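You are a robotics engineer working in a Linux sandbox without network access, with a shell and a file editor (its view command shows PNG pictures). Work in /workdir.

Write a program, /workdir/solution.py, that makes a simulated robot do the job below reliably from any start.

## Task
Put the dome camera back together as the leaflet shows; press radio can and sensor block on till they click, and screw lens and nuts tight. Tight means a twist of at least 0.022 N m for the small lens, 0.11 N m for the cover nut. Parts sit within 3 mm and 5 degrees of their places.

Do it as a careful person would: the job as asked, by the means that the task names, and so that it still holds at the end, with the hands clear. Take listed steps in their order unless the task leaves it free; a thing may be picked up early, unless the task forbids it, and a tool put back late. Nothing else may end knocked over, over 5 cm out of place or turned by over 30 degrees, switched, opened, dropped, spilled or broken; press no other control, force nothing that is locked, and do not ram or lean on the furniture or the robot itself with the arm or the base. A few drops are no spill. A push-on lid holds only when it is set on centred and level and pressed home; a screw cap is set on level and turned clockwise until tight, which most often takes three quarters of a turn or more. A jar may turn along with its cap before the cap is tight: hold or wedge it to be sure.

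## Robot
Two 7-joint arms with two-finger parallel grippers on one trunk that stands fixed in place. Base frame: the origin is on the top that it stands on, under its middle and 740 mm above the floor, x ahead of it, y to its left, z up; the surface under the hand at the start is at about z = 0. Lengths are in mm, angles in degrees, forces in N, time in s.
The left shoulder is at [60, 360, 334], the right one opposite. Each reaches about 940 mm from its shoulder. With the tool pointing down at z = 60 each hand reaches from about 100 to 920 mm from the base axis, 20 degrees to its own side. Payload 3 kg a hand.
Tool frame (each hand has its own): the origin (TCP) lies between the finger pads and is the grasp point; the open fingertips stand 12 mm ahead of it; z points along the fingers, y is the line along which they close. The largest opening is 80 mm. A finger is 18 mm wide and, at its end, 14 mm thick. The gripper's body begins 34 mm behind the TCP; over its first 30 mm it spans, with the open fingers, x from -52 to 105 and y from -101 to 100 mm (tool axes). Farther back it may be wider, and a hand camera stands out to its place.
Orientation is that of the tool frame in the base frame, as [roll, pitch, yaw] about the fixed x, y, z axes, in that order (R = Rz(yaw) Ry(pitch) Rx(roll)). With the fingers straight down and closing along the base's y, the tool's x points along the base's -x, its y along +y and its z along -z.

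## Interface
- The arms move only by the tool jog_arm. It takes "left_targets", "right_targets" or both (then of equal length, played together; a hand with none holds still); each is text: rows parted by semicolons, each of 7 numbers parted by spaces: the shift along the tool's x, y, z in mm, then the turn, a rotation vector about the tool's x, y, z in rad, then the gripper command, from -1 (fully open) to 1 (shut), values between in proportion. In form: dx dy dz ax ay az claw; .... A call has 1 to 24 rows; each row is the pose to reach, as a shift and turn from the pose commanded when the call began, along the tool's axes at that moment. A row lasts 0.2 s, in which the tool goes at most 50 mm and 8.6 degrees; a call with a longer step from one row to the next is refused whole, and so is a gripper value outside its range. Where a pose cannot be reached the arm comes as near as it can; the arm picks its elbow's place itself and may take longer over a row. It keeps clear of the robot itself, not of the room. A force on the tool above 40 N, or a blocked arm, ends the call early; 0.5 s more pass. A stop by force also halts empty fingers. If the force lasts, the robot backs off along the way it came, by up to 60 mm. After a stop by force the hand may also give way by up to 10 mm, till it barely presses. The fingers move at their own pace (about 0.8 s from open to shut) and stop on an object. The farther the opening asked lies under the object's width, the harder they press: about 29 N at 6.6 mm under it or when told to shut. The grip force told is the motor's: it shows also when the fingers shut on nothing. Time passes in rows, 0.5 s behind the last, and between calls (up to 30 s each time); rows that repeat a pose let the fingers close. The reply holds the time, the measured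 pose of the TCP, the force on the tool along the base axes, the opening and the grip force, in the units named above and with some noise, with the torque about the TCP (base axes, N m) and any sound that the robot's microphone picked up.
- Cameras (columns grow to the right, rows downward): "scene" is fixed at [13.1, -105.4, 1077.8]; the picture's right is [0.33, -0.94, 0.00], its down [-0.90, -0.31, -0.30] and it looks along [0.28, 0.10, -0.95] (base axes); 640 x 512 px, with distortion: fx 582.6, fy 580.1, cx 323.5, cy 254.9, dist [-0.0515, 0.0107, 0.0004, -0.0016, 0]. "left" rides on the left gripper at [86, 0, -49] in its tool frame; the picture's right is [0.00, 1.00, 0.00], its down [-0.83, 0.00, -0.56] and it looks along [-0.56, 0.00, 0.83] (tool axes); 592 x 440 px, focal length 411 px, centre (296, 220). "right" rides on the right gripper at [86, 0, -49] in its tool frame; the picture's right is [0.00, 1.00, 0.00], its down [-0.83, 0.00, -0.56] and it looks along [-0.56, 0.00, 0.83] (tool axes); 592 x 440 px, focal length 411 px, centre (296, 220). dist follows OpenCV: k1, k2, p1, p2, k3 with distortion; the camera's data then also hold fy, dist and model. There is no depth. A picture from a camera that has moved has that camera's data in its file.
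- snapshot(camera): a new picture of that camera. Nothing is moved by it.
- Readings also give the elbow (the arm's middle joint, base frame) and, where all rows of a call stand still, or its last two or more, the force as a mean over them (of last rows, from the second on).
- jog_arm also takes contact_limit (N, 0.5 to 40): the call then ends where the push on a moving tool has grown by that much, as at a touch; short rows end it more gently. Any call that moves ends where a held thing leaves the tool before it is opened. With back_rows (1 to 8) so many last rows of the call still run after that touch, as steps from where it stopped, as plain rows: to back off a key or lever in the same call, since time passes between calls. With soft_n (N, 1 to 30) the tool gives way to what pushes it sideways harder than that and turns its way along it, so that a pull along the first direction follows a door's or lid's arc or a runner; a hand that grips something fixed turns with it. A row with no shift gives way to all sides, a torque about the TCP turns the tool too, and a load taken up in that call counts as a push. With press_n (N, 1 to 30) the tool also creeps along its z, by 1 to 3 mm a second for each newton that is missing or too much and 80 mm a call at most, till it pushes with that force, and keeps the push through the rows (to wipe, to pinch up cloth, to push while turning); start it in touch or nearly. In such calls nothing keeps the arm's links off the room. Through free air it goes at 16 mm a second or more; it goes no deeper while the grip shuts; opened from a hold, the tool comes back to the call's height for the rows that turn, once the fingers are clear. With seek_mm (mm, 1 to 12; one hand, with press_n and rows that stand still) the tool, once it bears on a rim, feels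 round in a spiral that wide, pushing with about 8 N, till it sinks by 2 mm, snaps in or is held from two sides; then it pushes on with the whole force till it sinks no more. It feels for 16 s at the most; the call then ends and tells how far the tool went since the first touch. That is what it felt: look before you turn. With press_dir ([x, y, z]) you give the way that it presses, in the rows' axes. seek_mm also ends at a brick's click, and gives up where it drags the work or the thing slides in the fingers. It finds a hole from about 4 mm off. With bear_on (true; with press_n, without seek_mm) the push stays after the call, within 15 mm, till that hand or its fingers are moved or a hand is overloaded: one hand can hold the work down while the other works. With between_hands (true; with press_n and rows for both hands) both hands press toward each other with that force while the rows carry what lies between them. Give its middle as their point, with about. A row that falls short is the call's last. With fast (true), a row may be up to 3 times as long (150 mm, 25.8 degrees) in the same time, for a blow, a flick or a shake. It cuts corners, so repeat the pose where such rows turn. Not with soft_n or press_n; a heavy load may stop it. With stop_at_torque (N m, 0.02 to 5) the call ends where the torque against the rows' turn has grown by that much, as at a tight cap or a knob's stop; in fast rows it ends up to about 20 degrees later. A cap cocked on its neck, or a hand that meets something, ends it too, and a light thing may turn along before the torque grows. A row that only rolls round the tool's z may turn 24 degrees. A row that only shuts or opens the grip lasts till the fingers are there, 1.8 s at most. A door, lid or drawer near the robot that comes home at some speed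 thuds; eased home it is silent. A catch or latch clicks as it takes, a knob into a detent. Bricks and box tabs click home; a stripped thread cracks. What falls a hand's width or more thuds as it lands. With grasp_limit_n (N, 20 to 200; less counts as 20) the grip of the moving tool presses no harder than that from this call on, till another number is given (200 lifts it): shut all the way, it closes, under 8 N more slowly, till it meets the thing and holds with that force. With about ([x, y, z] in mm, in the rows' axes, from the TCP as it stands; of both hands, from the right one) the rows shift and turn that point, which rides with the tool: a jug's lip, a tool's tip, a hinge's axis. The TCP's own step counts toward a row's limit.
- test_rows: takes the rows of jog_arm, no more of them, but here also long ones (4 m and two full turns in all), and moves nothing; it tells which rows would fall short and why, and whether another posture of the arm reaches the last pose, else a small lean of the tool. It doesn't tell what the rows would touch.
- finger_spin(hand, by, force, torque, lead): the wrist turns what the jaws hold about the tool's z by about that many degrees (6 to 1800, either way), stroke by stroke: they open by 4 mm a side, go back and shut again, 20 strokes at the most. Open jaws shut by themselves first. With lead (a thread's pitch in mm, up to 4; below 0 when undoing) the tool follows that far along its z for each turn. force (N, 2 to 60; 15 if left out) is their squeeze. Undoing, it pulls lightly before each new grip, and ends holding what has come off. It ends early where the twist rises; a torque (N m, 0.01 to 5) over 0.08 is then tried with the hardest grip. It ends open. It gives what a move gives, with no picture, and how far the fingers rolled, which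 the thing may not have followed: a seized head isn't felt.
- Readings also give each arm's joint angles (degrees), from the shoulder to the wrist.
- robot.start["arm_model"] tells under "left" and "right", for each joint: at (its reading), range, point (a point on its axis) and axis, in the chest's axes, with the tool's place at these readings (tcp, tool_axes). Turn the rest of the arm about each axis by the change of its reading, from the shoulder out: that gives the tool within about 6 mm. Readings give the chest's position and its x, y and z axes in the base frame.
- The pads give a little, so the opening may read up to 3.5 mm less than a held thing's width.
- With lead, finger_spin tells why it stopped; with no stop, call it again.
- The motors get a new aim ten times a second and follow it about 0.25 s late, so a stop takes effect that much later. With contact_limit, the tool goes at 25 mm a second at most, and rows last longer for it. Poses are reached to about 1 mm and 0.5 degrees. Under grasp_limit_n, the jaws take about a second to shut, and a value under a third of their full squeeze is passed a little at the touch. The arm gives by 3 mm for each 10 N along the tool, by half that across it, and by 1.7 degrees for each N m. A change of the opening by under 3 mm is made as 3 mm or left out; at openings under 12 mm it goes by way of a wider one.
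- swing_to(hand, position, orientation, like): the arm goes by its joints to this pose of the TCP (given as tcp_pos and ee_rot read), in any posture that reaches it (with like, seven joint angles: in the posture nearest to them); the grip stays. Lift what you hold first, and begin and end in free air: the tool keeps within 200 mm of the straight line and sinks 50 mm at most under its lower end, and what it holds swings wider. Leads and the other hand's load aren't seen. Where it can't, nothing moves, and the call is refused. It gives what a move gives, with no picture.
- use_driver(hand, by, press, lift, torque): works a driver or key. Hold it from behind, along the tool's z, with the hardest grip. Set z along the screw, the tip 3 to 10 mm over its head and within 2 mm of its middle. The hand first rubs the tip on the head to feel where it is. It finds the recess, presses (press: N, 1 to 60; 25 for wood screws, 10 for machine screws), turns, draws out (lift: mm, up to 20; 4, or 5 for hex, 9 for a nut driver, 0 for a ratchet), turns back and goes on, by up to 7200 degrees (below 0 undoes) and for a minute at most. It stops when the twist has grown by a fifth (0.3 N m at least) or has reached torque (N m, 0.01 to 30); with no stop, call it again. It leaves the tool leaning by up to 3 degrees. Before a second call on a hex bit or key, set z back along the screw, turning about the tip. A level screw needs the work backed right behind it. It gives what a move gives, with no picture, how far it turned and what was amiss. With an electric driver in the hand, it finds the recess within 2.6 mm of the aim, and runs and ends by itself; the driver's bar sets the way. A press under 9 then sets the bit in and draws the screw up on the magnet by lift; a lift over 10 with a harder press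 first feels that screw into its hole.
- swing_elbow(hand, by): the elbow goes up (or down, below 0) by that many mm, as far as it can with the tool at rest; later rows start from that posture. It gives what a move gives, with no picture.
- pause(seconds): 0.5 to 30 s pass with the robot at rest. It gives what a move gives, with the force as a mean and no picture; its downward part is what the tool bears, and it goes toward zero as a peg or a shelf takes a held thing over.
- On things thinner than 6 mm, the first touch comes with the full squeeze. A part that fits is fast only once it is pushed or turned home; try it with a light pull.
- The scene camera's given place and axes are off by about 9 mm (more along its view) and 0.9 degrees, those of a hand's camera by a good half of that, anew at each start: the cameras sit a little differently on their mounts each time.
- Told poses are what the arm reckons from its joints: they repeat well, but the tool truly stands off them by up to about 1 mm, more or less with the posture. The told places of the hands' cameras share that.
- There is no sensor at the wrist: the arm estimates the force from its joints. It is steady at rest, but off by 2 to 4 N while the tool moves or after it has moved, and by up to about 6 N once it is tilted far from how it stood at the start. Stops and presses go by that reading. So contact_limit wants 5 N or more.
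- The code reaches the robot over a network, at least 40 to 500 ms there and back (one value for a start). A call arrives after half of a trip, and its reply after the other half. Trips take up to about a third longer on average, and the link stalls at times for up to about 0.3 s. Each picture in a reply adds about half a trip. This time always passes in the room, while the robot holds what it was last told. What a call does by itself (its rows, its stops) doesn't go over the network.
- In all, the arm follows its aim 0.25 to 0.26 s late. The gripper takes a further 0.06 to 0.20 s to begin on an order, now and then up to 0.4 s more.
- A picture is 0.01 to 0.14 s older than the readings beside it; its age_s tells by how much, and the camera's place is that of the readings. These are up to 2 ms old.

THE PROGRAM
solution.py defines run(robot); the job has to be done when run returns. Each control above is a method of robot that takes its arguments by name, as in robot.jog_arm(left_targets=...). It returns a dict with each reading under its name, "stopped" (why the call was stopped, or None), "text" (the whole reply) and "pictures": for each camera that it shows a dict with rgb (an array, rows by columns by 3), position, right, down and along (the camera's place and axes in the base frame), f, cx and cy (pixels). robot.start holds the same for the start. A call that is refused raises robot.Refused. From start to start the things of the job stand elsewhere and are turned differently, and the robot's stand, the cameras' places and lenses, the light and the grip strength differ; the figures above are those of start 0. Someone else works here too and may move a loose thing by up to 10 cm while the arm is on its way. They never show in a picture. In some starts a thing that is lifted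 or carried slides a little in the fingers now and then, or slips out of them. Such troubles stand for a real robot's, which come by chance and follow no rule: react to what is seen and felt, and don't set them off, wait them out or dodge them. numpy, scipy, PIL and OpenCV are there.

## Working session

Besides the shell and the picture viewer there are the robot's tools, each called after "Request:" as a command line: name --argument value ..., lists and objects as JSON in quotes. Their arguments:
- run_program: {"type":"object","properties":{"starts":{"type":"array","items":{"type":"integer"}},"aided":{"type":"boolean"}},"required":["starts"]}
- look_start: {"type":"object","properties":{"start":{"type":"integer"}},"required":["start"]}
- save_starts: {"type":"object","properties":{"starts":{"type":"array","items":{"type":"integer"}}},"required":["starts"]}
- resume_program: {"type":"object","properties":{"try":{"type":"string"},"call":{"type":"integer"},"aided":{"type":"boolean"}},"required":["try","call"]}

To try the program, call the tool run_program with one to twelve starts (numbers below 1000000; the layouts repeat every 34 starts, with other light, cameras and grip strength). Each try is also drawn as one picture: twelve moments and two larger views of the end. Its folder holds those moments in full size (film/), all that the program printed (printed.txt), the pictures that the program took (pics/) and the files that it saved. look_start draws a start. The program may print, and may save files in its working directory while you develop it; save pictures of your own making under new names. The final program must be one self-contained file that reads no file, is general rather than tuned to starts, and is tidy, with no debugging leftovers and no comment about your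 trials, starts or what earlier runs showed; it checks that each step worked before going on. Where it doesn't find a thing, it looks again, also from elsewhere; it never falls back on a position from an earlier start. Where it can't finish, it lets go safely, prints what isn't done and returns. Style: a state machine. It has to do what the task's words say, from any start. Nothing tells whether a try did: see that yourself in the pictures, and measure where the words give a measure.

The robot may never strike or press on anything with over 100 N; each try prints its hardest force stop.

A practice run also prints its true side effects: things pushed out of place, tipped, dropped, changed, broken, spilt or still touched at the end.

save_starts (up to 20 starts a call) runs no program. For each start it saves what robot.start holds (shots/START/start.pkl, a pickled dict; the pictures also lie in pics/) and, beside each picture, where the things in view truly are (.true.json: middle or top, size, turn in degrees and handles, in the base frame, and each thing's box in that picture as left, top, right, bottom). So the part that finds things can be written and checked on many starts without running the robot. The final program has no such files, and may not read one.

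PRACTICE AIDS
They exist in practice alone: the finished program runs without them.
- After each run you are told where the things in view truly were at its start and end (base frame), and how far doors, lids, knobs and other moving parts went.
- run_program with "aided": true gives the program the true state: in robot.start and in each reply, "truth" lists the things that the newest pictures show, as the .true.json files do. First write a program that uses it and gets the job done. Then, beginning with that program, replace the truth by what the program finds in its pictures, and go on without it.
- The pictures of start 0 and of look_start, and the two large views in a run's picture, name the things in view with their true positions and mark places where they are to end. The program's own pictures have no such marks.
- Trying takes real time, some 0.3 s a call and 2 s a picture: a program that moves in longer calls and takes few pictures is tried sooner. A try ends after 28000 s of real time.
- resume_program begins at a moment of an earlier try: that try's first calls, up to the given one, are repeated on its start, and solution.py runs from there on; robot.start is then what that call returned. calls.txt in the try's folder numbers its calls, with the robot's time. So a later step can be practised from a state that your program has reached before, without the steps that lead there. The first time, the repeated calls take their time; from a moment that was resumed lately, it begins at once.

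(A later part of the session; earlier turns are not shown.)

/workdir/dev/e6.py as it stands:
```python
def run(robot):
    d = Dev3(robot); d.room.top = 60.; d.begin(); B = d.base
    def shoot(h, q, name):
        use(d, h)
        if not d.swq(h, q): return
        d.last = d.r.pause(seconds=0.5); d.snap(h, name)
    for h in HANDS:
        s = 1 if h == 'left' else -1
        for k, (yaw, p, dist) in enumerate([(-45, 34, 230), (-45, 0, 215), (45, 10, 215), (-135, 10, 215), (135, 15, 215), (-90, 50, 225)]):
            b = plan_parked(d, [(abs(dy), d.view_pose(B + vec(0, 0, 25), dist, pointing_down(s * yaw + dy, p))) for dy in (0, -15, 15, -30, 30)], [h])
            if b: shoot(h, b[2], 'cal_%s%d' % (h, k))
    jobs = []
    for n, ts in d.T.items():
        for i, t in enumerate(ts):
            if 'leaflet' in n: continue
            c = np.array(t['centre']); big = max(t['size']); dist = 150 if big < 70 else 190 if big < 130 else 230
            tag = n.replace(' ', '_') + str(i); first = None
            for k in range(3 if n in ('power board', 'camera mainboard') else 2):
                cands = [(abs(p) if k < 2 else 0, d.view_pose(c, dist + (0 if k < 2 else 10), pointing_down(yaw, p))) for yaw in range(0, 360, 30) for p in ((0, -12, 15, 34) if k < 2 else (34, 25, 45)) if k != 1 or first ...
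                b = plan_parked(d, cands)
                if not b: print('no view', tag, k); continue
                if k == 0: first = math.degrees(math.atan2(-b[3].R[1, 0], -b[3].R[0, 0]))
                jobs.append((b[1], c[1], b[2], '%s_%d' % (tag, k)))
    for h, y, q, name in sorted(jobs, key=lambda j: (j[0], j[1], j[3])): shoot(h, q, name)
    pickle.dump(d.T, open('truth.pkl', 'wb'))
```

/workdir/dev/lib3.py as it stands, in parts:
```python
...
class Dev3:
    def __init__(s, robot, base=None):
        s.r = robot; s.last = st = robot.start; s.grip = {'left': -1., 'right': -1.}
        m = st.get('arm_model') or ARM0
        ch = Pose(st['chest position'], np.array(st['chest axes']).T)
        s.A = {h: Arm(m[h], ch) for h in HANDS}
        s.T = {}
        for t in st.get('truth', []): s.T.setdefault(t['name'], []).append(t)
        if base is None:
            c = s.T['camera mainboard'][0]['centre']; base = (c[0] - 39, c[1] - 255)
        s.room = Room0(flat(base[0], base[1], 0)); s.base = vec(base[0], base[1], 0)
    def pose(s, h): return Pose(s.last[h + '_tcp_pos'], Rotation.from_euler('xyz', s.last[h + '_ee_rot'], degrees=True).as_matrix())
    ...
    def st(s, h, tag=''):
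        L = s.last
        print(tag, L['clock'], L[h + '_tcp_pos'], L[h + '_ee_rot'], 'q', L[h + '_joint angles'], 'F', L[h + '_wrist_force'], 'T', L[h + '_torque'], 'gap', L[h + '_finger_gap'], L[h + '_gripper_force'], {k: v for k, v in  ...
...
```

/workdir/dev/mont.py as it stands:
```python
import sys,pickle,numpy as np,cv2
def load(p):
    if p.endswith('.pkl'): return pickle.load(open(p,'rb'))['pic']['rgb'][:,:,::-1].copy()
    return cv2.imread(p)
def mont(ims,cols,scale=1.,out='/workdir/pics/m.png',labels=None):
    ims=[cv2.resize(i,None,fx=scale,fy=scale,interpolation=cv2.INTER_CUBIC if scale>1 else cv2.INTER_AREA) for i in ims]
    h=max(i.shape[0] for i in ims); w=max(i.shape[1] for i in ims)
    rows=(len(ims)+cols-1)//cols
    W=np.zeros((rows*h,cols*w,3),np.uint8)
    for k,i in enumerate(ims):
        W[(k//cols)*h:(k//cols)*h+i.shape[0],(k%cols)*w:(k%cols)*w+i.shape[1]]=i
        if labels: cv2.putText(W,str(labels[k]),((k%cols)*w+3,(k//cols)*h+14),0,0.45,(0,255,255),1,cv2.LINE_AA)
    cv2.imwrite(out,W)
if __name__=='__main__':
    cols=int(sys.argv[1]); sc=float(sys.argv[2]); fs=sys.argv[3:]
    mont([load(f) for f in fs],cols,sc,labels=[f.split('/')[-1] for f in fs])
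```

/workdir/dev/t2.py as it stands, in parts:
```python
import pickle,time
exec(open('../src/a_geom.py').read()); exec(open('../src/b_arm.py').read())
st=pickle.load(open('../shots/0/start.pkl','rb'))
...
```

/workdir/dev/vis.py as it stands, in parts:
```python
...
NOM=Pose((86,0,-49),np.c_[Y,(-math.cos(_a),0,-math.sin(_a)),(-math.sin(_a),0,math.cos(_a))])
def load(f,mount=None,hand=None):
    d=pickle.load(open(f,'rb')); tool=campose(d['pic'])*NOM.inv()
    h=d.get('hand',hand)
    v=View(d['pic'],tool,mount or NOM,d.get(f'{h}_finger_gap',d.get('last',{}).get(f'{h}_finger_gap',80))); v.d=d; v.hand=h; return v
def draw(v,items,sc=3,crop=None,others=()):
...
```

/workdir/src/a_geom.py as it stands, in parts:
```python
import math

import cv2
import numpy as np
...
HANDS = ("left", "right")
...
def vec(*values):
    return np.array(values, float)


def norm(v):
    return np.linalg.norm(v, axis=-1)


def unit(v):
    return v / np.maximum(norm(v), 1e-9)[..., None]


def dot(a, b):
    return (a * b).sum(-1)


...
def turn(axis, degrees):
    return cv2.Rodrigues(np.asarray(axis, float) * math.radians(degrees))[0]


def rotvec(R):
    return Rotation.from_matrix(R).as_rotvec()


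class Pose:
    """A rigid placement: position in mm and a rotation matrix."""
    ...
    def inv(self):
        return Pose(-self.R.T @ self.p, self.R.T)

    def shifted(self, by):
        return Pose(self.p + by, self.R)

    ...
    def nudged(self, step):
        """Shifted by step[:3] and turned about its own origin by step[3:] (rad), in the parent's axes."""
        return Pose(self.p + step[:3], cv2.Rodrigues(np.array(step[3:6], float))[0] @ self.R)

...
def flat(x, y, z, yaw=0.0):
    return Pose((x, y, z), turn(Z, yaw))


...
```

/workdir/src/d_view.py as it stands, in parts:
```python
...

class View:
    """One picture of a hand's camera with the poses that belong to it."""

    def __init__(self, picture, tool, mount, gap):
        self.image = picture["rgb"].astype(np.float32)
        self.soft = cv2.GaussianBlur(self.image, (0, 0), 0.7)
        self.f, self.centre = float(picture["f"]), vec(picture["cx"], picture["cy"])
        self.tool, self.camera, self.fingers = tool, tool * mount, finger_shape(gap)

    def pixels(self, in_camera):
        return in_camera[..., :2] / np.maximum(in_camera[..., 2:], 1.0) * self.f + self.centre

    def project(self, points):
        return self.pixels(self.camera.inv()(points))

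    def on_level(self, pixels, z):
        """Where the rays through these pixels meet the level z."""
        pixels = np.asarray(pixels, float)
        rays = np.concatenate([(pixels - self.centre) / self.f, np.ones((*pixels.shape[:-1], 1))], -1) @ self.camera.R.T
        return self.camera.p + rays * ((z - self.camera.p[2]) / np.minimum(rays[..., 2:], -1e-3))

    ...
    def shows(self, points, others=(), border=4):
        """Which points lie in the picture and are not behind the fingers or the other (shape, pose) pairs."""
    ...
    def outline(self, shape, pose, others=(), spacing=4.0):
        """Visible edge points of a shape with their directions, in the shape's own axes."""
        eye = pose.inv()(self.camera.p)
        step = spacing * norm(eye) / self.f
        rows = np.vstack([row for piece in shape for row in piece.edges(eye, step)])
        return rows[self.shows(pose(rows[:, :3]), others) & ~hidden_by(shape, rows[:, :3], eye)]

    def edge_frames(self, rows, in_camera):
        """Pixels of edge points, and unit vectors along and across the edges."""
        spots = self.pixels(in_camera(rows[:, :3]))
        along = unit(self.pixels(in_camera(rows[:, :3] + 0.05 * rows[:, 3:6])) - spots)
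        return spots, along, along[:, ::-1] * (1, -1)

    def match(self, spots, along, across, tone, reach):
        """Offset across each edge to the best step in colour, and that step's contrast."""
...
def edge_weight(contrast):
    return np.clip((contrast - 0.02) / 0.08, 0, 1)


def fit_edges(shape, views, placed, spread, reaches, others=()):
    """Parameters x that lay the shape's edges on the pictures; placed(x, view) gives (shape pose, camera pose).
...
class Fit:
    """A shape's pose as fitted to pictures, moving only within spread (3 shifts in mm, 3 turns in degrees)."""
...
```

```bash
cd /workdir/src; cat > c_shapes.py <<'E'


# ---------------------------------------------------------------- shapes

# An edge point is a row: position, direction, tone (1 if brighter on its left seen from above, -1 if darker, else 0).

def circle(x, y, z, r, step, tone=0):
    angles = np.linspace(0, 2 * np.pi, max(12, 4 * round(1.5 * r / step)), endpoint=False)
    c, s, zero = np.cos(angles), np.sin(angles), np.zeros_like(angles)
    return np.stack([x + r * c, y + r * s, zero + z, -s, c, zero, zero + tone], 1)


def line(a, b, step, tone=0):
    a, b = np.array(a, float), np.array(b, float)
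    count = max(1, round(norm(b - a) / step) - 1)
    rows = np.tile([*a, *unit(b - a), tone], (count, 1))
    rows[:, :3] += np.arange(1, count + 1)[:, None] * (b - a) / (count + 1)
    return rows


def slab_span(start, rate, low, high):
    """The stretch of each ray start + t * rate that lies between low and high."""
    rate = np.where(np.abs(rate) < 1e-9, 1e-9, rate)
    a, b = (low - start) / rate, (high - start) / rate
    return np.minimum(a, b), np.maximum(a, b)


class Piece:
    """An upright extrusion. rims names the edges that show; top and wall name the colours of its faces.

    A shape is a list of pieces. A piece of no height is a mark on a face, and a clear one hides nothing.
    """

    def __init__(self, z0, z1, rims="top foot side", tone=0, top=None, wall=None, clear=False):
        self.z0, self.z1, self.rims, self.tone = z0, z1, rims.split(), tone
        self.top, self.wall, self.solid = top, wall, z1 > z0
        self.opaque = self.solid and not clear

    def levels(self):
        return [(z, up) for z, up, name in ((self.z1, 1, "top"), (self.z0, -1, "foot")) if name in self.rims]

    def distance(self, points):
        across = self.distance_across(points[..., :2])
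        along = np.maximum(self.z0 - points[..., 2], points[..., 2] - self.z1)
        return np.hypot(np.maximum(across, 0), np.maximum(along, 0)) + np.minimum(np.maximum(across, along), 0)

    def skin(self, step):
        """Points over the piece's outer wall."""
        heights = np.linspace(self.z0, self.z1, 2 + int((self.z1 - self.z0) / step))
        return np.vstack([self.loop(1.0, z, step) for z in heights])

    def patches(self, step):
        """(colour, points) pairs on the faces."""
        top = [self.loop(share, self.z1 + 0.1, step) for share in (0.35, 0.65)]
        wall = [self.loop(1.02, self.z0 + share * (self.z1 - self.z0), step) for share in (0.35, 0.65)]
        return [(colour, np.vstack(points)) for colour, points in ((self.top, top), (self.wall, wall)) if colour]


class Round(Piece):
    """A cylinder, hollow if it has a bore."""

    def __init__(self, r, z0, z1, bore=0.0, at=(0, 0), **options):
        super().__init__(z0, z1, **options)
        self.r, self.bore, self.at = r, bore, np.array(at, float)

    def loop(self, share, z, step):
        return circle(*self.at, z, self.bore + share * (self.r - self.bore), step)[:, :3]

    def distance_across(self, points):
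        radius = norm(points - self.at)
        return np.maximum(radius - self.r, self.bore - radius) if self.bore else radius - self.r

    def edges(self, eye, step):
        rows = [circle(*self.at, z, r, step, self.tone * up * out)
                for z, up in self.levels() for r, out in ((self.r, 1), (self.bore, -1)) if r]
        away = eye[:2] - self.at
        if "side" in self.rims and norm(away) > 1.02 * self.r:
            for sign in (-1, 1):
                angle = math.atan2(away[1], away[0]) + sign * math.acos(self.r / norm(away))
                x, y = self.at + self.r * vec(math.cos(angle), math.sin(angle))
                rows.append(line((x, y, self.z0), (x, y, self.z1), step))
        return rows

    def _span(self, start, ray, r):
        p, d = start[:, :2] - self.at, ray[:, :2]
        a, b = dot(d, d) + 1e-12, dot(p, d)
        root = np.sqrt(np.maximum(b * b - a * (dot(p, p) - r * r), 0))
        return (-b - root) / a, (-b + root) / a

    def hides(self, start, ray):
        near, far = slab_span(start[:, 2], ray[:, 2], self.z0 + 0.05, self.z1 - 0.05)
        enter, leave = self._span(start, ray, self.r - 0.05)
        near, far = np.maximum(np.maximum(near, enter), 0), np.minimum(far, leave)
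        inside = np.maximum(far - near, 0)
        if self.bore:
            enter, leave = self._span(start, ray, self.bore + 0.05)
            inside -= np.maximum(np.minimum(far, leave) - np.maximum(near, enter), 0)
        return inside > 0.01


class Prism(Piece):
    """A prism over a convex outline (counter-clockwise)."""

    def __init__(self, outline, z0, z1, **options):
        super().__init__(z0, z1, **options)
        self.outline = np.array(outline, float)
        self.sides = list(zip(self.outline, np.roll(self.outline, -1, 0)))
        self.normals = unit(np.array([(b[1] - a[1], a[0] - b[0]) for a, b in self.sides]))
        self.offsets = dot(self.outline, self.normals)

    def loop(self, share, z, step):
        middle = self.outline.mean(0)
        rim = np.vstack([np.linspace(a, b, 1 + int(share * norm(b - a) / step), endpoint=False) for a, b in self.sides])
        return np.c_[middle + share * (rim - middle), np.full(len(rim), z)]

    def distance_across(self, points):
        beyond = points @ self.normals.T - self.offsets
        return np.maximum(beyond.max(-1), norm(np.maximum(beyond, 0)) if len(self.sides) == 4 else -1e9)

    def edges(self, eye, step):
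        rows = [line((*a, z), (*b, z), step, self.tone * up) for z, up in self.levels() for a, b in self.sides]
        if "side" in self.rims:
            rows += [line((*a, self.z0), (*a, self.z1), step) for a in self.outline]
        return rows

    def hides(self, start, ray):
        near, far = slab_span(start[:, 2], ray[:, 2], self.z0 + 0.05, self.z1 - 0.05)
        enter, leave = slab_span(start[:, :2] @ self.normals.T, ray[:, :2] @ self.normals.T, -1e4, self.offsets - 0.05)
        return np.minimum(far, leave.min(1)) - np.maximum(np.maximum(near, enter.max(1)), 0) > 0.01


def box(length, width, z0, z1, at=(0, 0), **options):
    corners = [(at[0] + i * length / 2, at[1] + j * width / 2) for i, j in ((1, 1), (-1, 1), (-1, -1), (1, -1))]
    return Prism(corners, z0, z1, **options)


def ring_mark(r, z, **options):
    return Round(r, z, z, rims="top", **options)


def box_mark(length, width, z, **options):
    return box(length, width, z, z, rims="top", **options)


def hidden_by(shape, points, eye):
    rays = unit(eye - points)
    hidden = np.zeros(len(points), bool)
    for piece in shape:
        if piece.opaque:
            hidden |= piece.hides(points, rays)
    return hidden


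def distance_to(shape, points):
    return np.min([piece.distance(points) for piece in shape if piece.solid], 0)


def skin_of(shape, step):
    return np.vstack([piece.skin(step) for piece in shape if piece.solid])


def finger_shape(gap):
    return [box(19, depth, z0, z1, at=(0, side * (gap / 2 + inner + depth / 2)))
            for side in (-1, 1) for inner, depth, z0, z1 in ((0, 15, -8, 12.5), (6, 22, -34, -8))]
E
python3 - <<'E'
s=open('d_view.py').read()
s=s.replace('''class View:
    """One picture of a hand's camera with the poses that belong to it."""

    def __init__(self, picture, tool, mount, gap):
        self.image = picture["rgb"].astype(np.float32)
        self.soft = cv2.GaussianBlur(self.image, (0, 0), 0.7)
        self.f, self.centre = float(picture["f"]), vec(picture["cx"], picture["cy"])
        self.tool, self.camera, self.fingers = tool, tool * mount, finger_shape(gap)
''','''# Hues as (log red/green, log blue/green) under white light.
HUES = {"mat": [(-0.31, -0.19), (-0.2, -0.26), (-0.45, -0.24)], "table": [(0.23, -0.32), (0.33, -0.5)],
        "grey": [(0, 0), (0.06, -0.04), (0, 0.12)], "blue": [(-0.45, 0.8), (-0.15, 0.45)],
        "orange": [(0.65, -1.2), (0.55, -0.8), (0.8, -1.6)], "brass": [(0.25, -1.1), (0.15, -0.8), (0.3, -1.6)],
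        "red": [(0.95, 0.0), (0.5, 0.0)], "teal": [(-1.0, 0.05), (-0.6, 0.05)], "green": [(-0.8, -0.55), (-0.5, -0.5)],
        "violet": [(0.2, 0.75)]}
EDGE_BINS = 16


class View:
    """One picture of a hand's camera with the poses that belong to it."""

    def __init__(self, picture, tool, mount, gap, cast=(0, 0)):
        self.image = picture["rgb"].astype(np.float32)
        self.soft = cv2.GaussianBlur(self.image, (0, 0), 0.7)
        self.f, self.centre = float(picture["f"]), vec(picture["cx"], picture["cy"])
        self.tool, self.camera, self.fingers, self.cast = tool, tool * mount, finger_shape(gap), cast

    @cached_property
    def chroma(self):
        level = np.log(cv2.GaussianBlur(self.image, (0, 0), 1.1) + 4)
        return level[..., ::2] - level[..., 1:2]

    @cached_property
    def colours(self):
        """For each colour's name, how far each pixel is of that colour."""
        u, v = (self.chroma[..., i] - np.float32(self.cast[i]) for i in range(2))
        far = {name: np.min([np.hypot(u - a, v - b) for a, b in hues], 0) for name, hues in HUES.items()}
        nearest = np.min(list(far.values()), 0)
        maps = {name: np.clip(1 - (value - nearest) / 0.08, 0, 1) for name, value in far.items()}
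        ground = np.float32(np.maximum(maps["mat"], maps["table"]) == 1) + 1e-3
        level = np.log(self.soft.mean(2) + 4)
        level -= cv2.blur(level * ground, (71, 71)) / cv2.blur(ground, (71, 71))
        maps["dark"] = np.maximum(maps["grey"] * np.clip(1 - 4 * level, 0, 1), np.clip(-2.0 - 4 * level, 0, 1))
        maps["light"] = maps["grey"] * np.clip(1 + 4 * level, 0, 1)
        return maps

    @cached_property
    def edge_maps(self):
        """For each direction, how clear an edge near each pixel is that runs across it: unsigned, rising, falling."""
        scale = 1 / (8 * (cv2.blur(self.soft.mean(2), (7, 7)) + 25))[..., None]
        gx, gy = cv2.Sobel(self.soft, -1, 1, 0) * scale, cv2.Sobel(self.soft, -1, 0, 1) * scale
        xx, xy, yy, bright_x, bright_y = dot(gx, gx), dot(gx, gy), dot(gy, gy), gx.sum(2), gy.sum(2)
        maps = []
        for angle in np.arange(EDGE_BINS // 2) * 2 * math.pi / EDGE_BINS:
            c, s = math.cos(angle), math.sin(angle)
            across = np.abs(c * c * xx + 2 * c * s * xy + s * s * yy)
            clear = edge_weight(np.sqrt(across) - 1.2 * np.sqrt(np.abs(xx + yy - across)))
            rising = c * bright_x + s * bright_y > 0
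            maps.append([cv2.GaussianBlur(m, (0, 0), 0.7) for m in (clear, clear * rising, clear * ~rising)])
        return maps
''')
s=s.replace('''    def edge_frames(self''','''    def patches(self, shape, pose, others=()):
        """(colour, pixel) for visible points on the shape's coloured faces."""
        eye = pose.inv()(self.camera.p)
        found = []
        for colour, points in [pair for piece in shape for pair in piece.patches(7 * norm(eye) / self.f)]:
            seen = self.shows(pose(points), others) & ~hidden_by(shape, points, eye)
            found += [(colour, pixel) for pixel in self.project(pose(points[seen]))]
        return found

    def sweep(self, samples, reach):
        """Mean of (map, pixel) samples for each shift of the pixels by up to reach."""
        total, (height, width) = np.zeros((2 * reach + 1,) * 2, np.float32), self.image.shape[:2]
        for image, (u, v) in samples:
            u, v = round(u) - reach, round(v) - reach
            patch = image[max(v, 0):min(v + len(total), height), max(u, 0):min(u + len(total), width)]
            total[max(-v, 0):max(-v, 0) + patch.shape[0], max(-u, 0):max(-u, 0) + patch.shape[1]] += patch
        return total / max(len(samples), 1)

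    def likeness(self, shape, pose, reach, others=()):
        """How well edges and colours agree with the shape, for each shift of it in the picture by up to reach."""
        rows = self.outline(shape, pose, others, spacing=5.0)
        spots, _, across = self.edge_frames(rows, self.camera.inv() * pose)
        bins = np.round(np.arctan2(across[:, 1], across[:, 0]) * EDGE_BINS / (2 * np.pi)).astype(int) % EDGE_BINS
        tones = (rows[:, 6] * np.where(bins < EDGE_BINS // 2, 1, -1)).astype(int)
        edges = [(self.edge_maps[b % (EDGE_BINS // 2)][t], spot) for b, t, spot in zip(bins, tones, spots.tolist())]
        colours = [(self.colours[colour], pixel.tolist()) for colour, pixel in self.patches(shape, pose, others)]
        return self.sweep(edges, reach) * (0.15 + 0.85 * self.sweep(colours, reach)) * min(1.0, len(rows) / 12)

    def search(self, shape, pose, reach, others=()):
        """The best likeness within reach pixels, and the pose slid level to there."""
        likeness = self.likeness(shape, pose, reach, others)
        row, column = np.unravel_index(likeness.argmax(), likeness.shape)
        spot = self.on_level(self.project(pose.p) + (column - reach, row - reach), pose.p[2])
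        return float(likeness.max()), Pose(spot, pose.R)

    def edge_frames(self''')
open('d_view.py','w').write(s)
s=open('a_geom.py').read().replace('import math\n','import math\nfrom functools import cached_property\n',1); open('a_geom.py','w').write(s)
E
cd ../dev; cat > g4.py <<'E'
from vis import *
import inspect
def defaults(f): return {k:float(p.default) for k,p in inspect.signature(f).parameters.items()}
def base(R=78,zr=13.6,go=72.7,gi=70,zg=16,fl=6,sx=61,bx=-35,by=50,sr=2.5,st=60,tr=1.5,spx=-38,spi=14.5,spo=16.6,sph=10.5,dx=14,dy=-36,dl=34.8,dw=22.9,dli=31.5,dwi=19.5,dh=9.5,px=14,p1=2,p2=38,b1=4.7,b2=3.4,bh=8.5,r1=2.5,r2=1.25,h1=14,h2=14,ry=20,rl=21.3,rw=7.4):
    S=((sx,0),(bx,by),(bx,-by)); wl=(dl-dli)/2; ww=(dw-dwi)/2
    return [Round(R,0,zr,bore=gi,rims=''),Round(go,zr,zg,bore=gi,rims=''),ring_mark(go,zr,tone=-1),ring_mark(gi,fl,tone=1),Round(gi,0,fl,rims='',top='grey'),ring_mark(R,zr,tone=1),ring_mark(gi,zg,tone=1),
      *[Round(sr,fl,st-1,at=a,rims='foot side') for a in S],*[ring_mark(tr,st,at=a) for a in S],Round(spo,fl,sph,bore=spi,at=(spx,0),rims='top foot',tone=1),
      box(dl,dw,fl,dh,(dx,dy),rims='top foot',clear=True,tone=1),box(dli,dwi,fl,dh,(dx,dy),rims='top foot',clear=True,tone=-1),
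      *[box(wl,dw,fl,dh,(dx+s*(dl-wl)/2,dy),rims='') for s in(-1,1)],*[box(dl,ww,fl,dh,(dx,dy+s*(dw-ww)/2),rims='') for s in(-1,1)],
      Round(b1,fl,bh,at=(px,p1),tone=1),Round(b2,fl,bh,at=(px,p2),tone=1),Round(r1,bh,h1,at=(px,p1),tone=1),Round(r2,bh,h2,at=(px,p2),tone=1),box(rl,rw,fl,bh,(px,ry),rims='top foot',tone=1)]
BASES={0:(300,45),5:(300,-55),17:(250,-105),23:(300,-55)}
def cast_of(views):
    c=np.vstack([v.chroma[::4,::4].reshape(-1,2) for v in views]); c=c[(c[:,0]<-0.15)&(c[:,1]<0.1)]
    return np.median(c,0)-HUES['mat'][0]
def calibrate(shape,vs,B):
    seen=[]
    for v in vs:
        s,P=v.search(shape,B,45); F=Fit(shape,[v],P,[5,5,8,0,0,2],(4,3,2,2)); seen.append((v,F.pose,round(s,2),round(F.support,2)))
    print([x[2:] for x in seen])
    A=np.vstack([np.c_[-v.tool.R,np.eye(3)] for v,*_ in seen]+[np.r_[0,0,0,0,0,3.][None]]); b=np.concatenate([P.p for _,P,*_ in seen]+[[24]])
    x=np.linalg.lstsq(A,b,rcond=None)[0]; m0=NOM.shifted(x[:3]); B=flat(*x[3:]); print('  first',m0.p,B.p,np.abs(A@x-b).max().round(1))
    def placed(x,v): return B.nudged(np.r_[x[6:9],0,0,x[9]]), v.tool*m0.nudged(x[:6])
    x,s,n=fit_edges(shape,vs,placed,[5,5,5,.01,.01,.01,5,5,.3,.02],(4,3,2,2)); m=m0.nudged(x[:6]); B=B.nudged(np.r_[x[6:9],0,0,x[9]])
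    for v in vs: v.camera=v.tool*m
    print('  ',m.p,np.degrees(rotvec(m.R@NOM.R.T)),B.p,round(B.yaw,2),round(s,2),n)
    return m,B
if __name__=='__main__':
    M={};BB={};C={};V={}
    for s,b in BASES.items():
        for h in HANDS:
            V[s,h]=vs=[load(f) for f in sorted(glob.glob(f'../runs/009_start{s}/cal_{h}*.pkl'))]
            C[s,h]=cast_of(vs)
            for v in vs: v.cast=C[s,h]
            t=time.time(); M[s,h],BB[s,h]=calibrate(base(),vs,flat(*b,8))
    print(time.time()-t)
    pickle.dump((M,BB,C),open('cal4.pkl','wb'))
E
python3 g4.py
```

```text
[(0.41, 0.87), (0.47, 0.75), (0.44, 0.84), (0.46, 0.84), (0.44, 0.81), (0.38, 0.87)]
  first [ 84.92  -0.83 -45.48] [299.78  44.54   8.04] 0.5
   [ 85.83  -2.52 -45.23] [ 0.27 -0.25 -1.16] [299.85  44.54   8.45] 0.64 0.82 6766
[(0.5, 0.72), (0.42, 0.65), (0.46, 0.76), (0.36, 0.74), (0.47, 0.75), (0.63, 0.78)]
  first [ 81.23  -3.22 -49.11] [300.22  44.39   8.  ] 0.3
   [ 80.3   -0.7  -49.98] [ 0.73  0.3  -0.  ] [300.2   44.39   8.31] -0.17 0.76 6721
[(0.28, 0.41), (0.28, 0.29), (0.37, 0.42), (0.31, 0.34), (0.37, 0.44), (0.29, 0.34)]
  first [ 86.9   -1.92 -45.98] [299.9  -55.62   7.65] 3.8
   [ 90.26  -3.38 -40.95] [-0.52 -1.45  0.08] [299.79 -55.1    6.98] -0.2 0.3 6724
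[(0.3, 0.42), (0.31, 0.38), (0.27, 0.26), (0.32, 0.4), (0.3, 0.35), (0.3, 0.31)]
  first [ 82.77  -2.93 -48.36] [300.16 -53.24   7.51] 4.1
   [ 85.74   0.44 -41.09] [ 0.82 -1.56  0.24] [300.08 -54.01   5.2 ] -0.35 0.32 6795
[(0.29, 0.8), (0.31, 0.31), (0.38, 0.42), (0.35, 0.41), (0.38, 0.42), (0.32, 0.34)]
  first [ 86.23  -0.54 -49.37] [ 249.4  -105.16    8.34] 6.6
   [ 89.97  -0.32 -54.62] [ 0.2  -0.52 -0.17] [ 249.85 -106.07    8.21] 0.18 0.73 6557
[(0.32, 0.7), (0.48, 0.74), (0.42, 0.76), (0.44, 0.74), (0.29, 0.7), (0.34, 0.28)]
  first [ 83.99  -4.2  -54.98] [ 250.03 -106.45    8.22] 6.5
   [ 84.46  -4.28 -56.25] [ 0.14  0.21 -0.31] [ 249.83 -106.44    8.34] 0.17 0.72 6549
[(0.24, 0.27), (0.24, 0.25), (0.28, 0.44), (0.28, 0.29), (0.3, 0.4), (0.27, 0.43)]
  first [ 86.77  -6.19 -50.12] [299.87 -54.23   8.15] 3.2
   [ 87.25  -7.98 -57.09] [ 0.46  0.59 -1.4 ] [299.88 -55.21   7.87] 1.4 0.39 6514
[(0.37, 0.43), (0.36, 0.37), (0.39, 0.25), (0.39, 0.3), (0.36, 0.38), (0.42, 0.84)]
  first [ 79.17  -3.37 -49.62] [299.96 -56.19   7.82] 2.6
   [ 80.07  -1.8  -46.94] [ 0.19 -0.16  0.11] [300.14 -56.2    7.89] 0.57 0.82 6800
1.242051362991333
```

```bash
cd /workdir/dev; python3 - <<'E'
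s=open('g4.py').read()
s=s.replace("s,P=v.search(shape,B,45);","s,P=max((v.search(shape[:7],B.shifted(d*v.camera.R[:,2]),50) for d in np.arange(-18,19,2.)),key=lambda x:x[0]);")
open('g4.py','w').write(s)
E
python3 g4.py
```

```text
[(0.78, 0.87), (0.68, 0.75), (0.78, 0.84), (0.77, 0.85), (0.72, 0.81), (0.85, 0.86)]
  first [ 84.92  -0.83 -45.48] [299.78  44.54   8.04] 0.5
   [ 85.83  -2.52 -45.23] [ 0.27 -0.25 -1.16] [299.85  44.54   8.45] 0.64 0.82 6766
[(0.85, 0.72), (0.75, 0.66), (0.78, 0.76), (0.77, 0.74), (0.74, 0.75), (0.86, 0.78)]
  first [ 81.23  -3.22 -49.1 ] [300.22  44.38   8.  ] 0.3
   [ 80.3   -0.7  -49.98] [ 0.73  0.3  -0.  ] [300.2   44.39   8.31] -0.16 0.76 6721
[(0.82, 0.84), (0.65, 0.69), (0.8, 0.8), (0.77, 0.8), (0.75, 0.8), (0.86, 0.82)]
  first [ 83.72  -1.8  -37.34] [299.82 -54.22   8.01] 0.5
   [ 83.47  -3.15 -37.98] [-0.58  0.12  0.25] [299.81 -54.29   8.41] 0.15 0.81 6979
[(0.8, 0.82), (0.77, 0.74), (0.77, 0.79), (0.8, 0.8), (0.76, 0.78), (0.82, 0.82)]
  first [ 79.98  -2.4  -40.07] [299.98 -54.27   8.  ] 0.5
   [ 80.23  -2.22 -39.92] [ 0.29 -0.08 -0.36] [299.96 -54.27   7.97] -0.15 0.79 6981
[(0.76, 0.8), (0.73, 0.72), (0.82, 0.82), (0.75, 0.79), (0.73, 0.77), (0.78, 0.81)]
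  first [ 88.2   -0.62 -55.97] [ 249.86 -106.08    8.02] 0.4
   [ 90.25  -0.34 -54.44] [ 0.18 -0.6  -0.16] [ 249.87 -106.09    8.15] 0.16 0.8 6502
[(0.73, 0.7), (0.72, 0.74), (0.8, 0.76), (0.72, 0.73), (0.66, 0.7), (0.84, 0.77)]
  first [ 85.09  -4.1  -55.46] [ 249.87 -106.47    8.01] 0.3
   [ 84.46  -4.28 -56.23] [ 0.14  0.21 -0.31] [ 249.83 -106.44    8.33] 0.17 0.73 6549
[(0.79, 0.84), (0.64, 0.76), (0.8, 0.84), (0.74, 0.83), (0.77, 0.82), (0.85, 0.85)]
  first [ 90.6   -7.17 -58.39] [300.14 -56.12   8.02] 0.3
   [ 89.24  -8.53 -59.98] [ 0.2   0.41 -0.89] [300.19 -56.21   8.58] 0.9 0.81 6447
[(0.77, 0.86), (0.71, 0.78), (0.71, 0.83), (0.73, 0.81), (0.69, 0.81), (0.86, 0.86)]
  first [ 79.56  -2.66 -47.39] [300.14 -56.19   8.  ] 0.2
   [ 80.07  -1.8  -46.95] [ 0.18 -0.16  0.11] [300.14 -56.2    7.9 ] 0.57 0.81 6800
1.520975112915039
```

```bash
cd /workdir/dev; cat > g5.py <<'E'
from g4 import *
M,BB,C=pickle.load(open('cal4.pkl','rb'))
def getv(s,f):
    v=load(f); v.camera=v.tool*M[s,v.hand][0] if 0 else v.tool*M[s,v.hand]; v.cast=C[s,v.hand]; return v
def geofit2(make,par,free,groups,reaches=(4,3,2,2,1.5)):
    """groups: [views, pose, spread6]"""
    par=dict(par); n=len(free); nv=sum(len(g[0]) for g in groups); N=n+6*len(groups)+3*nv; dv=np.zeros((nv,3)); x0=dict(par)
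    for reach in reaches:
        Js=[];O=[];W=[];k=0
        for gi,(views,P,_) in enumerate(groups):
          for v in views:
            Pk=P.shifted(dv[k]); eye=Pk.inv()(v.camera.p); step=3*norm(eye)/v.f
            def rows(p): return np.vstack([r for pc in make(**p) for r in pc.edges(eye,step)])
            r0=rows(par); ok=v.shows(Pk(r0[:,:3]))&~hidden_by(make(**par),r0[:,:3],eye)
            ic=v.camera.inv()*Pk; s,al,ac=v.edge_frames(r0[ok],ic); o,c=v.match(s,al,ac,r0[ok,6],reach)
            J=np.zeros((ok.sum(),N))
            for i,name in enumerate(free):
                r1=rows({**par,name:par[name]+1e-5})
                if len(r1)==len(r0): J[:,i]=dot(v.pixels(ic(r1[ok,:3]))-s,ac)/1e-5
            for i in range(6): J[:,n+6*gi+i]=dot(v.project(Pk.nudged(1e-5*np.eye(6)[i])(r0[ok,:3]))-s,ac)/1e-5
            J[:,N-3*nv+3*k:N-3*nv+3*k+3]=J[:,n+6*gi:n+6*gi+3]; k+=1
            Js.append(J);O.append(o);W.append(edge_weight(c))
        J=np.vstack(Js);o=np.concatenate(O);w=np.concatenate(W)
        pr=np.diag(1/np.r_[np.full(n,1.5),np.concatenate([g[2] for g in groups]),np.tile([.2,.2,.03],nv)]**2); st=np.zeros(N)
        for sc in (reach,reach/2,reach/3,reach/4):
            t=w/(1+((o-J@st)/sc)**2)**2; st=np.linalg.solve((J.T*t)@J+pr,(J.T*t)@o)
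        for i,name in enumerate(free): par[name]+=st[i]
        for gi,g in enumerate(groups): g[1]=g[1].nudged(st[n+6*gi:n+6*gi+6])
        dv+=st[N-3*nv:].reshape(-1,3)
    print(make.__name__,'support',np.mean(w*(np.abs(o-J@st)<1)).round(2),{k:round(float(x),1) for k,x in par.items()})
    return par
def speaker(r=13.5,h=12,ri=12): return [Round(r,0,h,rims='foot side'),ring_mark(r,h,tone=1),ring_mark(ri,h,tone=-1,top='dark')]
def desiccant(l=30,w=18,h=12): return [box(w,l,0,h,top='orange',wall='orange')]
def spacer(r=6.5,h=20,b=3): return [Round(r,0,h,bore=b,top='brass',wall='brass')]
def power(l=48,w=30,t=1.6,h=13,tl=16,tw=18,bl=17,bw=6,th=12.5,x1=-18,x2=18,r1=3,r2=1.75):
    return [box(l,w,0,t,rims='top',top='blue'),box(tl,tw,t,th,top='brass'),box(bl,bw,t,h,rims='top',tone=-1),ring_mark(r1,t,at=(x1,0)),ring_mark(r2,t,at=(x2,0))]
def can(l=18,w=12,h=13): return [box(l,w,0,h,rims='foot side'),box_mark(l,w,h,tone=1,top='light')]
def block(w=28,h=13,r=6,H=21): return [box(w,w,0,h,top='teal',wall='teal'),Round(r,h,H,top='dark')]
def lens(r=9,h=18,ro=8,ri=6.5): return [Round(r,0,h,wall='dark',rims='foot side'),ring_mark(r,h,tone=-1),ring_mark(ro,h,tone=1),ring_mark(ri,h,tone=-1,top='violet')]
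def ring(r=21,h=4,b=9.8,lr=17,l=2,H=6): return [Round(r,0,h,bore=b,top='red',wall='red'),*[ring_mark(l,H,at=(lr*math.cos(a),lr*math.sin(a)),tone=1) for a in np.radians(np.arange(0,360,30))]]
def hood(r=14,h=9,b=9.7): return [Round(r,0,h,bore=b,top='dark',wall='dark')]
def liner(r=29,h=15,r2=25.5,H=23,b=22): return [Round(r,0,h,bore=b,wall='dark'),Round(r2,h,H,bore=b,top='dark',rims='top side')]
def bubble(r=30,h=2,b=25.5): return [Round(r,0,h,bore=b,top='grey',tone=1,rims='top')]
def cover(r=78,h=34,c=29,b=26,H=44,hr=3.2,sx=61,bx=-35,by=50): return [Round(r,0,h,bore=b,rims='foot side',top='grey'),ring_mark(r,h,tone=1),Round(c,h,H,bore=b,wall='dark'),*[ring_mark(hr,h,at=a,tone=-1) for a in((sx,0),(bx,by),(bx,-by))]]
def nut(r=10,h=14,f=4,fr=7,b=2.6): return [Round(fr,0,f,rims='foot side'),Round(r,f,h,top='grey'),ring_mark(b,h,tone=-1)]
def main(t=1.6,s=20,H=11,g=13,cx=-40,cl=6.5,cw=12,ch=6.6,hr=3.2,sx=61,bx=-35,by=50,x0=68,x1=66,y1=5,x2=45,y2=26,x3=25,y3=42,x4=-3,y4=52,x5=-35,y5=57,x6=-41,y6=53,x7=-50):
    half=[(x1,y1),(x2,y2),(x3,y3),(x4,y4),(x5,y5),(x6,y6)]
    return [Prism([(x0,0),*half,(x7,0),*[(x,-y) for x,y in half[::-1]]],0,t,rims='top',top='green'),box(s,s,t,H,wall='dark',tone=-1),box_mark(g,g,H,tone=1),box(cl,cw,t,ch,(cx,0),tone=1),*[ring_mark(hr,t,at=a,tone=-1) for a in((sx,0),(bx,by),(bx,-by))]]
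NAMES={'small loudspeaker':speaker,'desiccant block':desiccant,'brass spacer':spacer,'power board':power,'radio can':can,'sensor block':block,'small lens':lens,'infrared ring':ring,'lens hood':hood,'black liner':liner,'clear bubble':bubble,'dome cover':cover,'cover nut':nut,'camera mainboard':main}
def groups_for(name):
    make=NAMES[name]; G=[]
    for s in BASES:
        for i,t in enumerate(pickle.load(open(f'../runs/009_start{s}/truth.pkl','rb'))[name]):
            vs=[getv(s,f) for f in sorted(glob.glob(f"../runs/009_start{s}/{name.replace(' ','_')}{i}_*.pkl"))]
            vs=[v for v in vs if any(u['name']==name and u['centre']==t['centre'] for u in v.d['truth'])]
            if not vs or (t['tilt'] and name!='power board'): continue
            off=np.mean([BB[s,h].p for h in HANDS],0)-[*BASES[s],8]
            c=np.array(t['centre']); P=flat(c[0],c[1],t['foot_top_z'][0],t['yaw']+(90 if make in(ring,cover,main) else 0)).shifted(off)
            sp=[2,2,.02,1e-6,1e-6,.03]
            if make is main: P=P.shifted(vec(-9,0,0))
            if make is power:
                if len(vs)<2: continue
                best=[]
                for a in (0,180):
                  for tl in ((0,0),(12,0),(-12,0),(0,12),(0,-12)):
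                    R=turn(Z,t['yaw']+a)@turn(X,tl[0])@turn(Y,tl[1]); Q=Pose(c+off-6.5*R[:,2],R)
                    F=Fit(make(),vs,Q,[2,2,2,10,10,5],(6,4,3,2,2)); best.append((F.support,F.pose))
                sc,P=max(best,key=lambda x:x[0]); sp=[2,2,2,.1,.1,.1]; print(s,sc,P.p,P.yaw,P.tilt,t['yaw'])
            else:
                P=vs[0].search(make(),P,18)[1]
            G.append([vs,P,sp])
    return G
if __name__=='__main__':
    ims=[]; out={}
    for name in sys.argv[1:] or NAMES:
        make=NAMES[name]; G=groups_for(name); par=defaults(make)
        par=geofit2(make,par,list(par),G); out[name]=par
        g=G[min(1,len(G)-1)]; big=make in(cover,main); sc=1.35 if big else 2 if make in(liner,bubble) else 2.6 if make in(power,ring,block) else 4
        ims.append(draw(g[0][0],[(make(**par),g[1])],sc,crop=440))
    mont(ims,4)
E
python3 g5.py
```

```text
speaker support 0.73 {'r': 14.1, 'h': 10.9, 'ri': 12.4}
desiccant support 0.9 {'l': 29.8, 'w': 17.8, 'h': 11.7}
spacer support 0.86 {'r': 6.3, 'h': 20.0, 'b': 3.5}
0 0.8422832489013672 [231.62 240.37  11.31] 98.29569432284599 9.631932063907152 -82.0
17 0.8818266987800598 [130.91 164.44   5.54] 110.88214647395864 14.093808622234475 -70.0
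23 0.8078932166099548 [177.27 141.02   3.75] 92.72226461953272 16.109859601287823 -88.0
power support 0.92 {'l': 48.1, 'w': 30.1, 't': 1.5, 'h': 12.9, 'tl': 15.8, 'tw': 17.8, 'bl': 19.0, 'bw': 6.8, 'th': 12.7, 'x1': -18.0, 'x2': 18.0, 'r1': 2.9, 'r2': 1.6}
can support 0.76 {'l': 17.8, 'w': 11.8, 'h': 12.7}
block support 0.88 {'w': 27.9, 'h': 13.8, 'r': 6.0, 'H': 19.7}
lens support 0.84 {'r': 8.9, 'h': 17.7, 'ro': 7.6, 'ri': 6.4}
ring support 0.85 {'r': 20.8, 'h': 6.2, 'b': 10.1, 'lr': 17.5, 'l': 1.5, 'H': 7.6}
hood support 0.82 {'r': 13.9, 'h': 8.1, 'b': 9.4}
liner support 0.79 {'r': 29.2, 'h': 14.1, 'r2': 24.6, 'H': 22.0, 'b': 21.9}
bubble support 0.91 {'r': 29.8, 'h': 2.0, 'b': 25.7}
cover support 0.91 {'r': 77.9, 'h': 34.2, 'c': 29.8, 'b': 27.5, 'H': 43.9, 'hr': 3.0, 'sx': 61.0, 'bx': -35.0, 'by': 50.0}
nut support 0.84 {'r': 9.8, 'h': 14.1, 'f': 3.2, 'fr': 7.0, 'b': 2.7}
main support 0.82 {'t': 0.6, 's': 19.6, 'H': 9.8, 'g': 12.5, 'cx': -39.1, 'cl': 6.0, 'cw': 12.0, 'ch': 5.6, 'hr': 2.7, 'sx': 61.3, 'bx': -35.2, 'by': 50.2, 'x0': 68.3, 'x1': 68.0, 'y1': 3.0, 'x2': 39.5, 'y2': 31.5, 'x3': 25.2, 'y3': 43.5, 'x4': 8.7, 'y4': 49.6, 'x5': -36.9, 'y5': 58.0, 'x6': -42.1, 'y6': 53.2, 'x7': -50.3}
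```

View /workdir/pics/m.png

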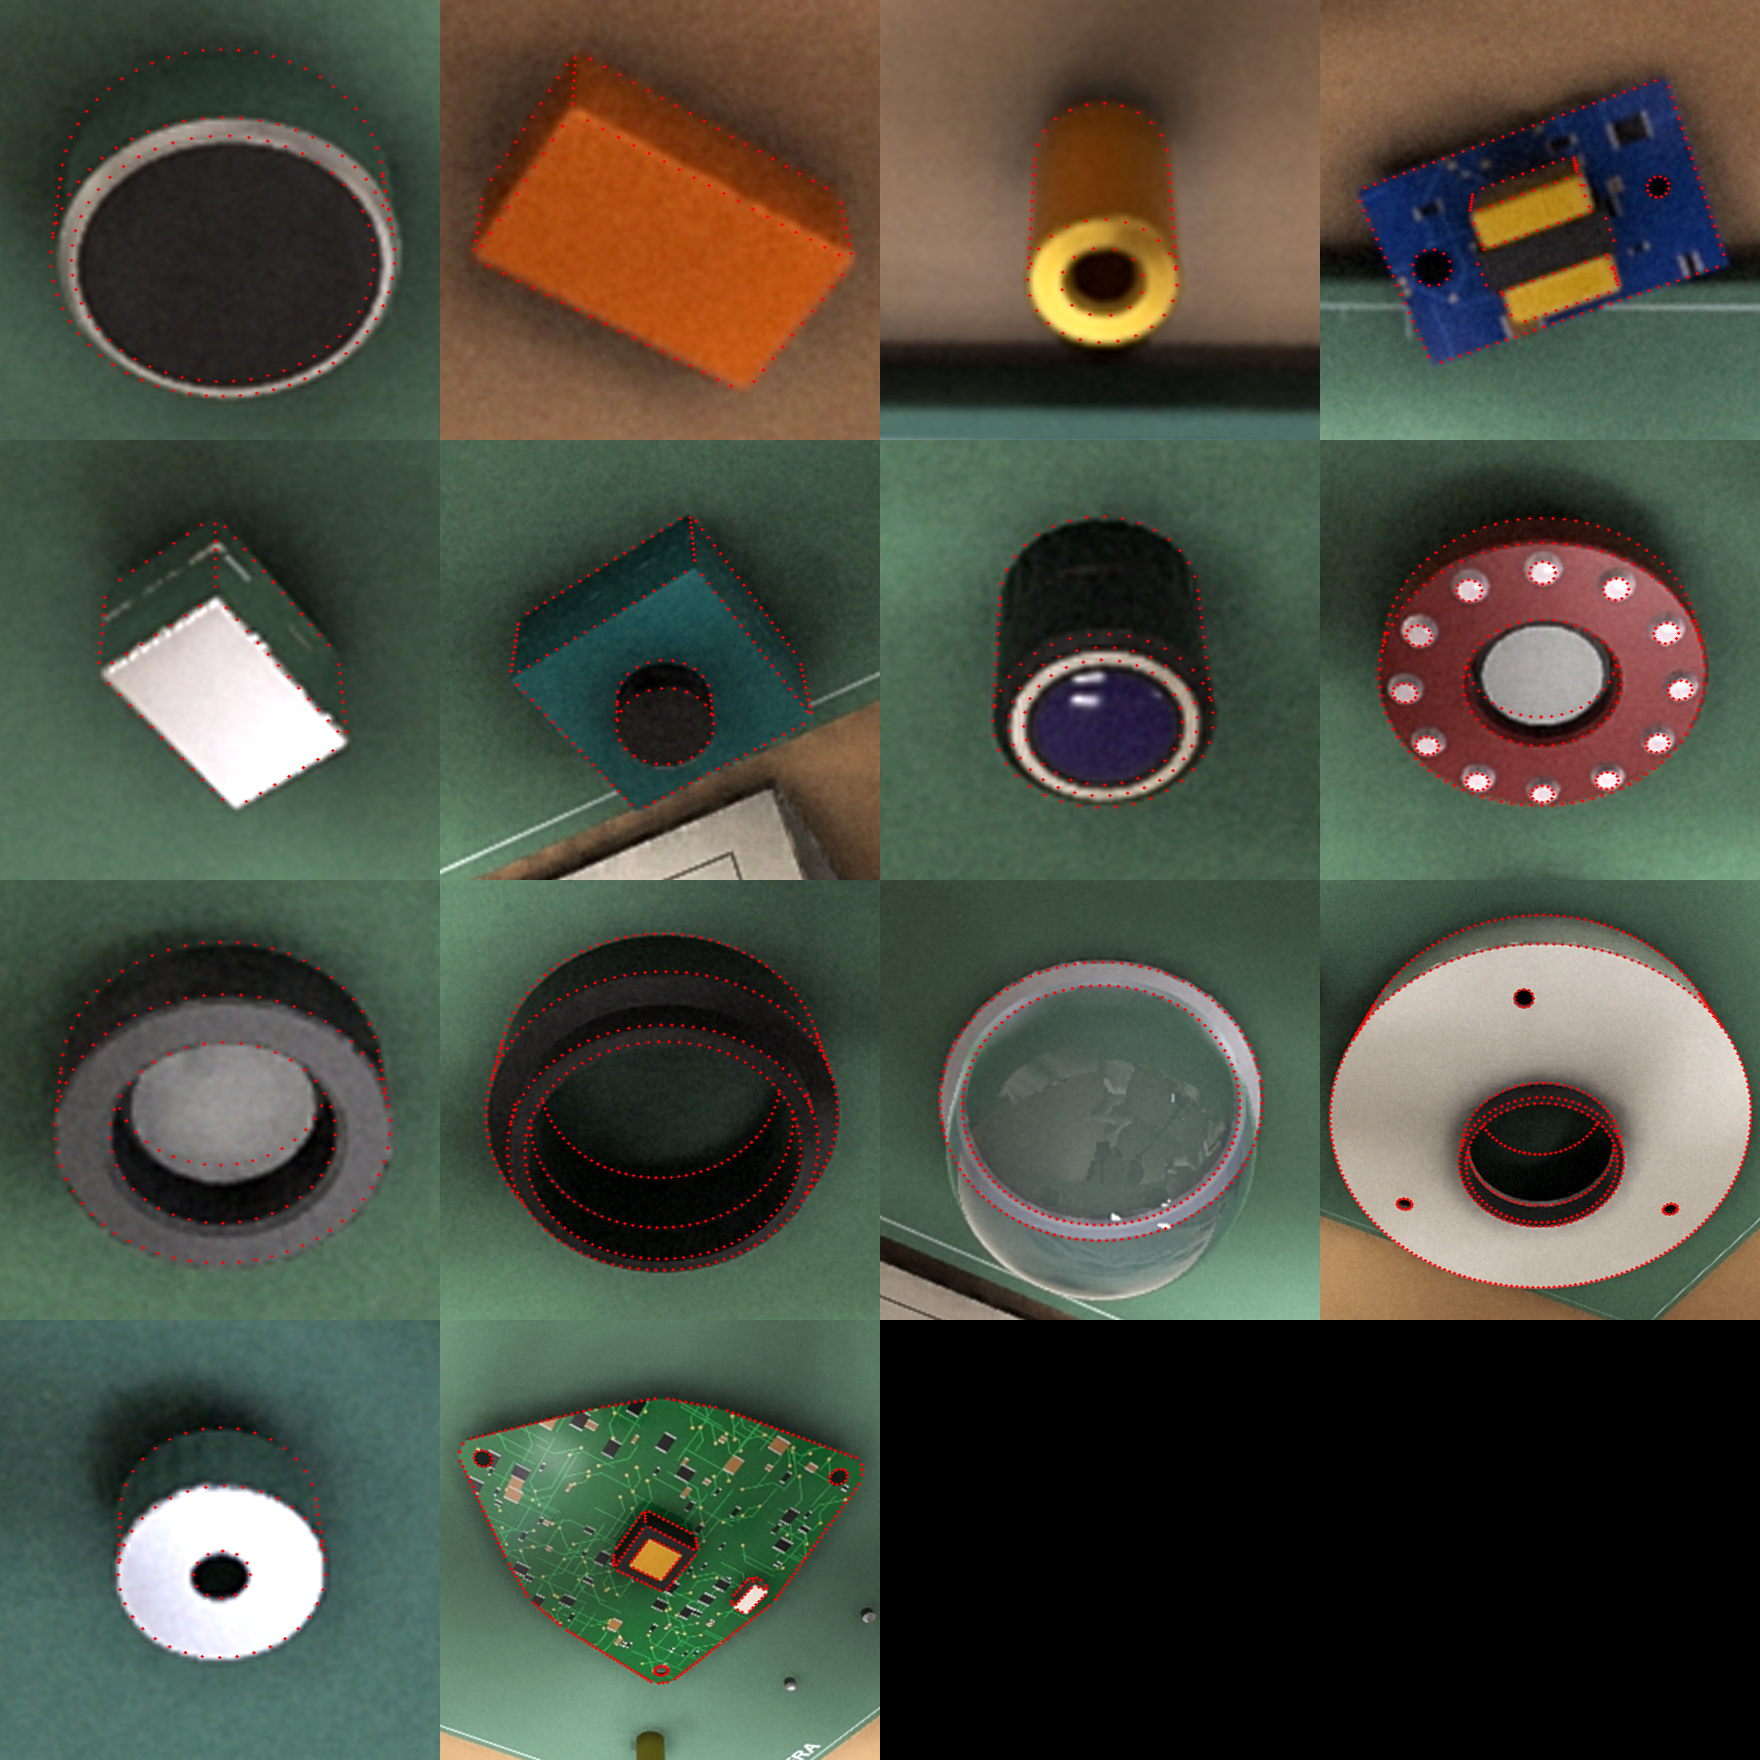

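```bash
cd /workdir/dev; cat > g6.py <<'E'
from g5 import *
import g5
def speaker(r=13.5,h=11,ri=12,H=12): return [Round(r,0,h,rims='side'),ring_mark(r,h,tone=1),Round(ri,h,H,rims='top',tone=-1,top='dark')]
def hood(r=14,h=9,b=9.5,c=10.3): return [Round(r,0,h,rims='top foot side',clear=True),Round(r,0,h-1,bore=b,rims=''),Round(r,h-1,h,bore=c,rims=''),ring_mark(c,h,tone=-1)]
def spacer(r=6.4,h=20,b=3,c=3.7): return [Round(r,0,h,top='brass',wall='brass'),ring_mark(c,h,tone=-1)]
def lens(r=9,h=17,ro=7.6,ri=6.4,H=18): return [Round(r,0,h,wall='dark',rims='foot side top',tone=-1),ring_mark(ro,H,tone=1),ring_mark(ri,H,tone=-1,top='violet')]
NAMES.update({'small loudspeaker':speaker,'lens hood':hood,'brass spacer':spacer,'small lens':lens}); ims=[]
for name in ('small loudspeaker','lens hood','brass spacer','small lens'):
    make=NAMES[name]; G=groups_for(name); par=defaults(make); par=geofit2(make,par,list(par),G)
    ims+=[draw(g[0][0],[(make(**par),g[1])],3.6,crop=360) for g in G[:1]]
mont(ims,4)
E
python3 g6.py
```

```text
speaker support 0.91 {'r': 14.0, 'h': 11.2, 'ri': 12.3, 'H': 12.1}
hood support 0.79 {'r': 13.9, 'h': 8.7, 'b': 9.5, 'c': 10.2}
spacer support 0.85 {'r': 6.3, 'h': 20.0, 'b': 3.0, 'c': 3.5}
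lens support 0.73 {'r': 8.9, 'h': 17.3, 'ro': 7.6, 'ri': 6.4, 'H': 18.1}
```

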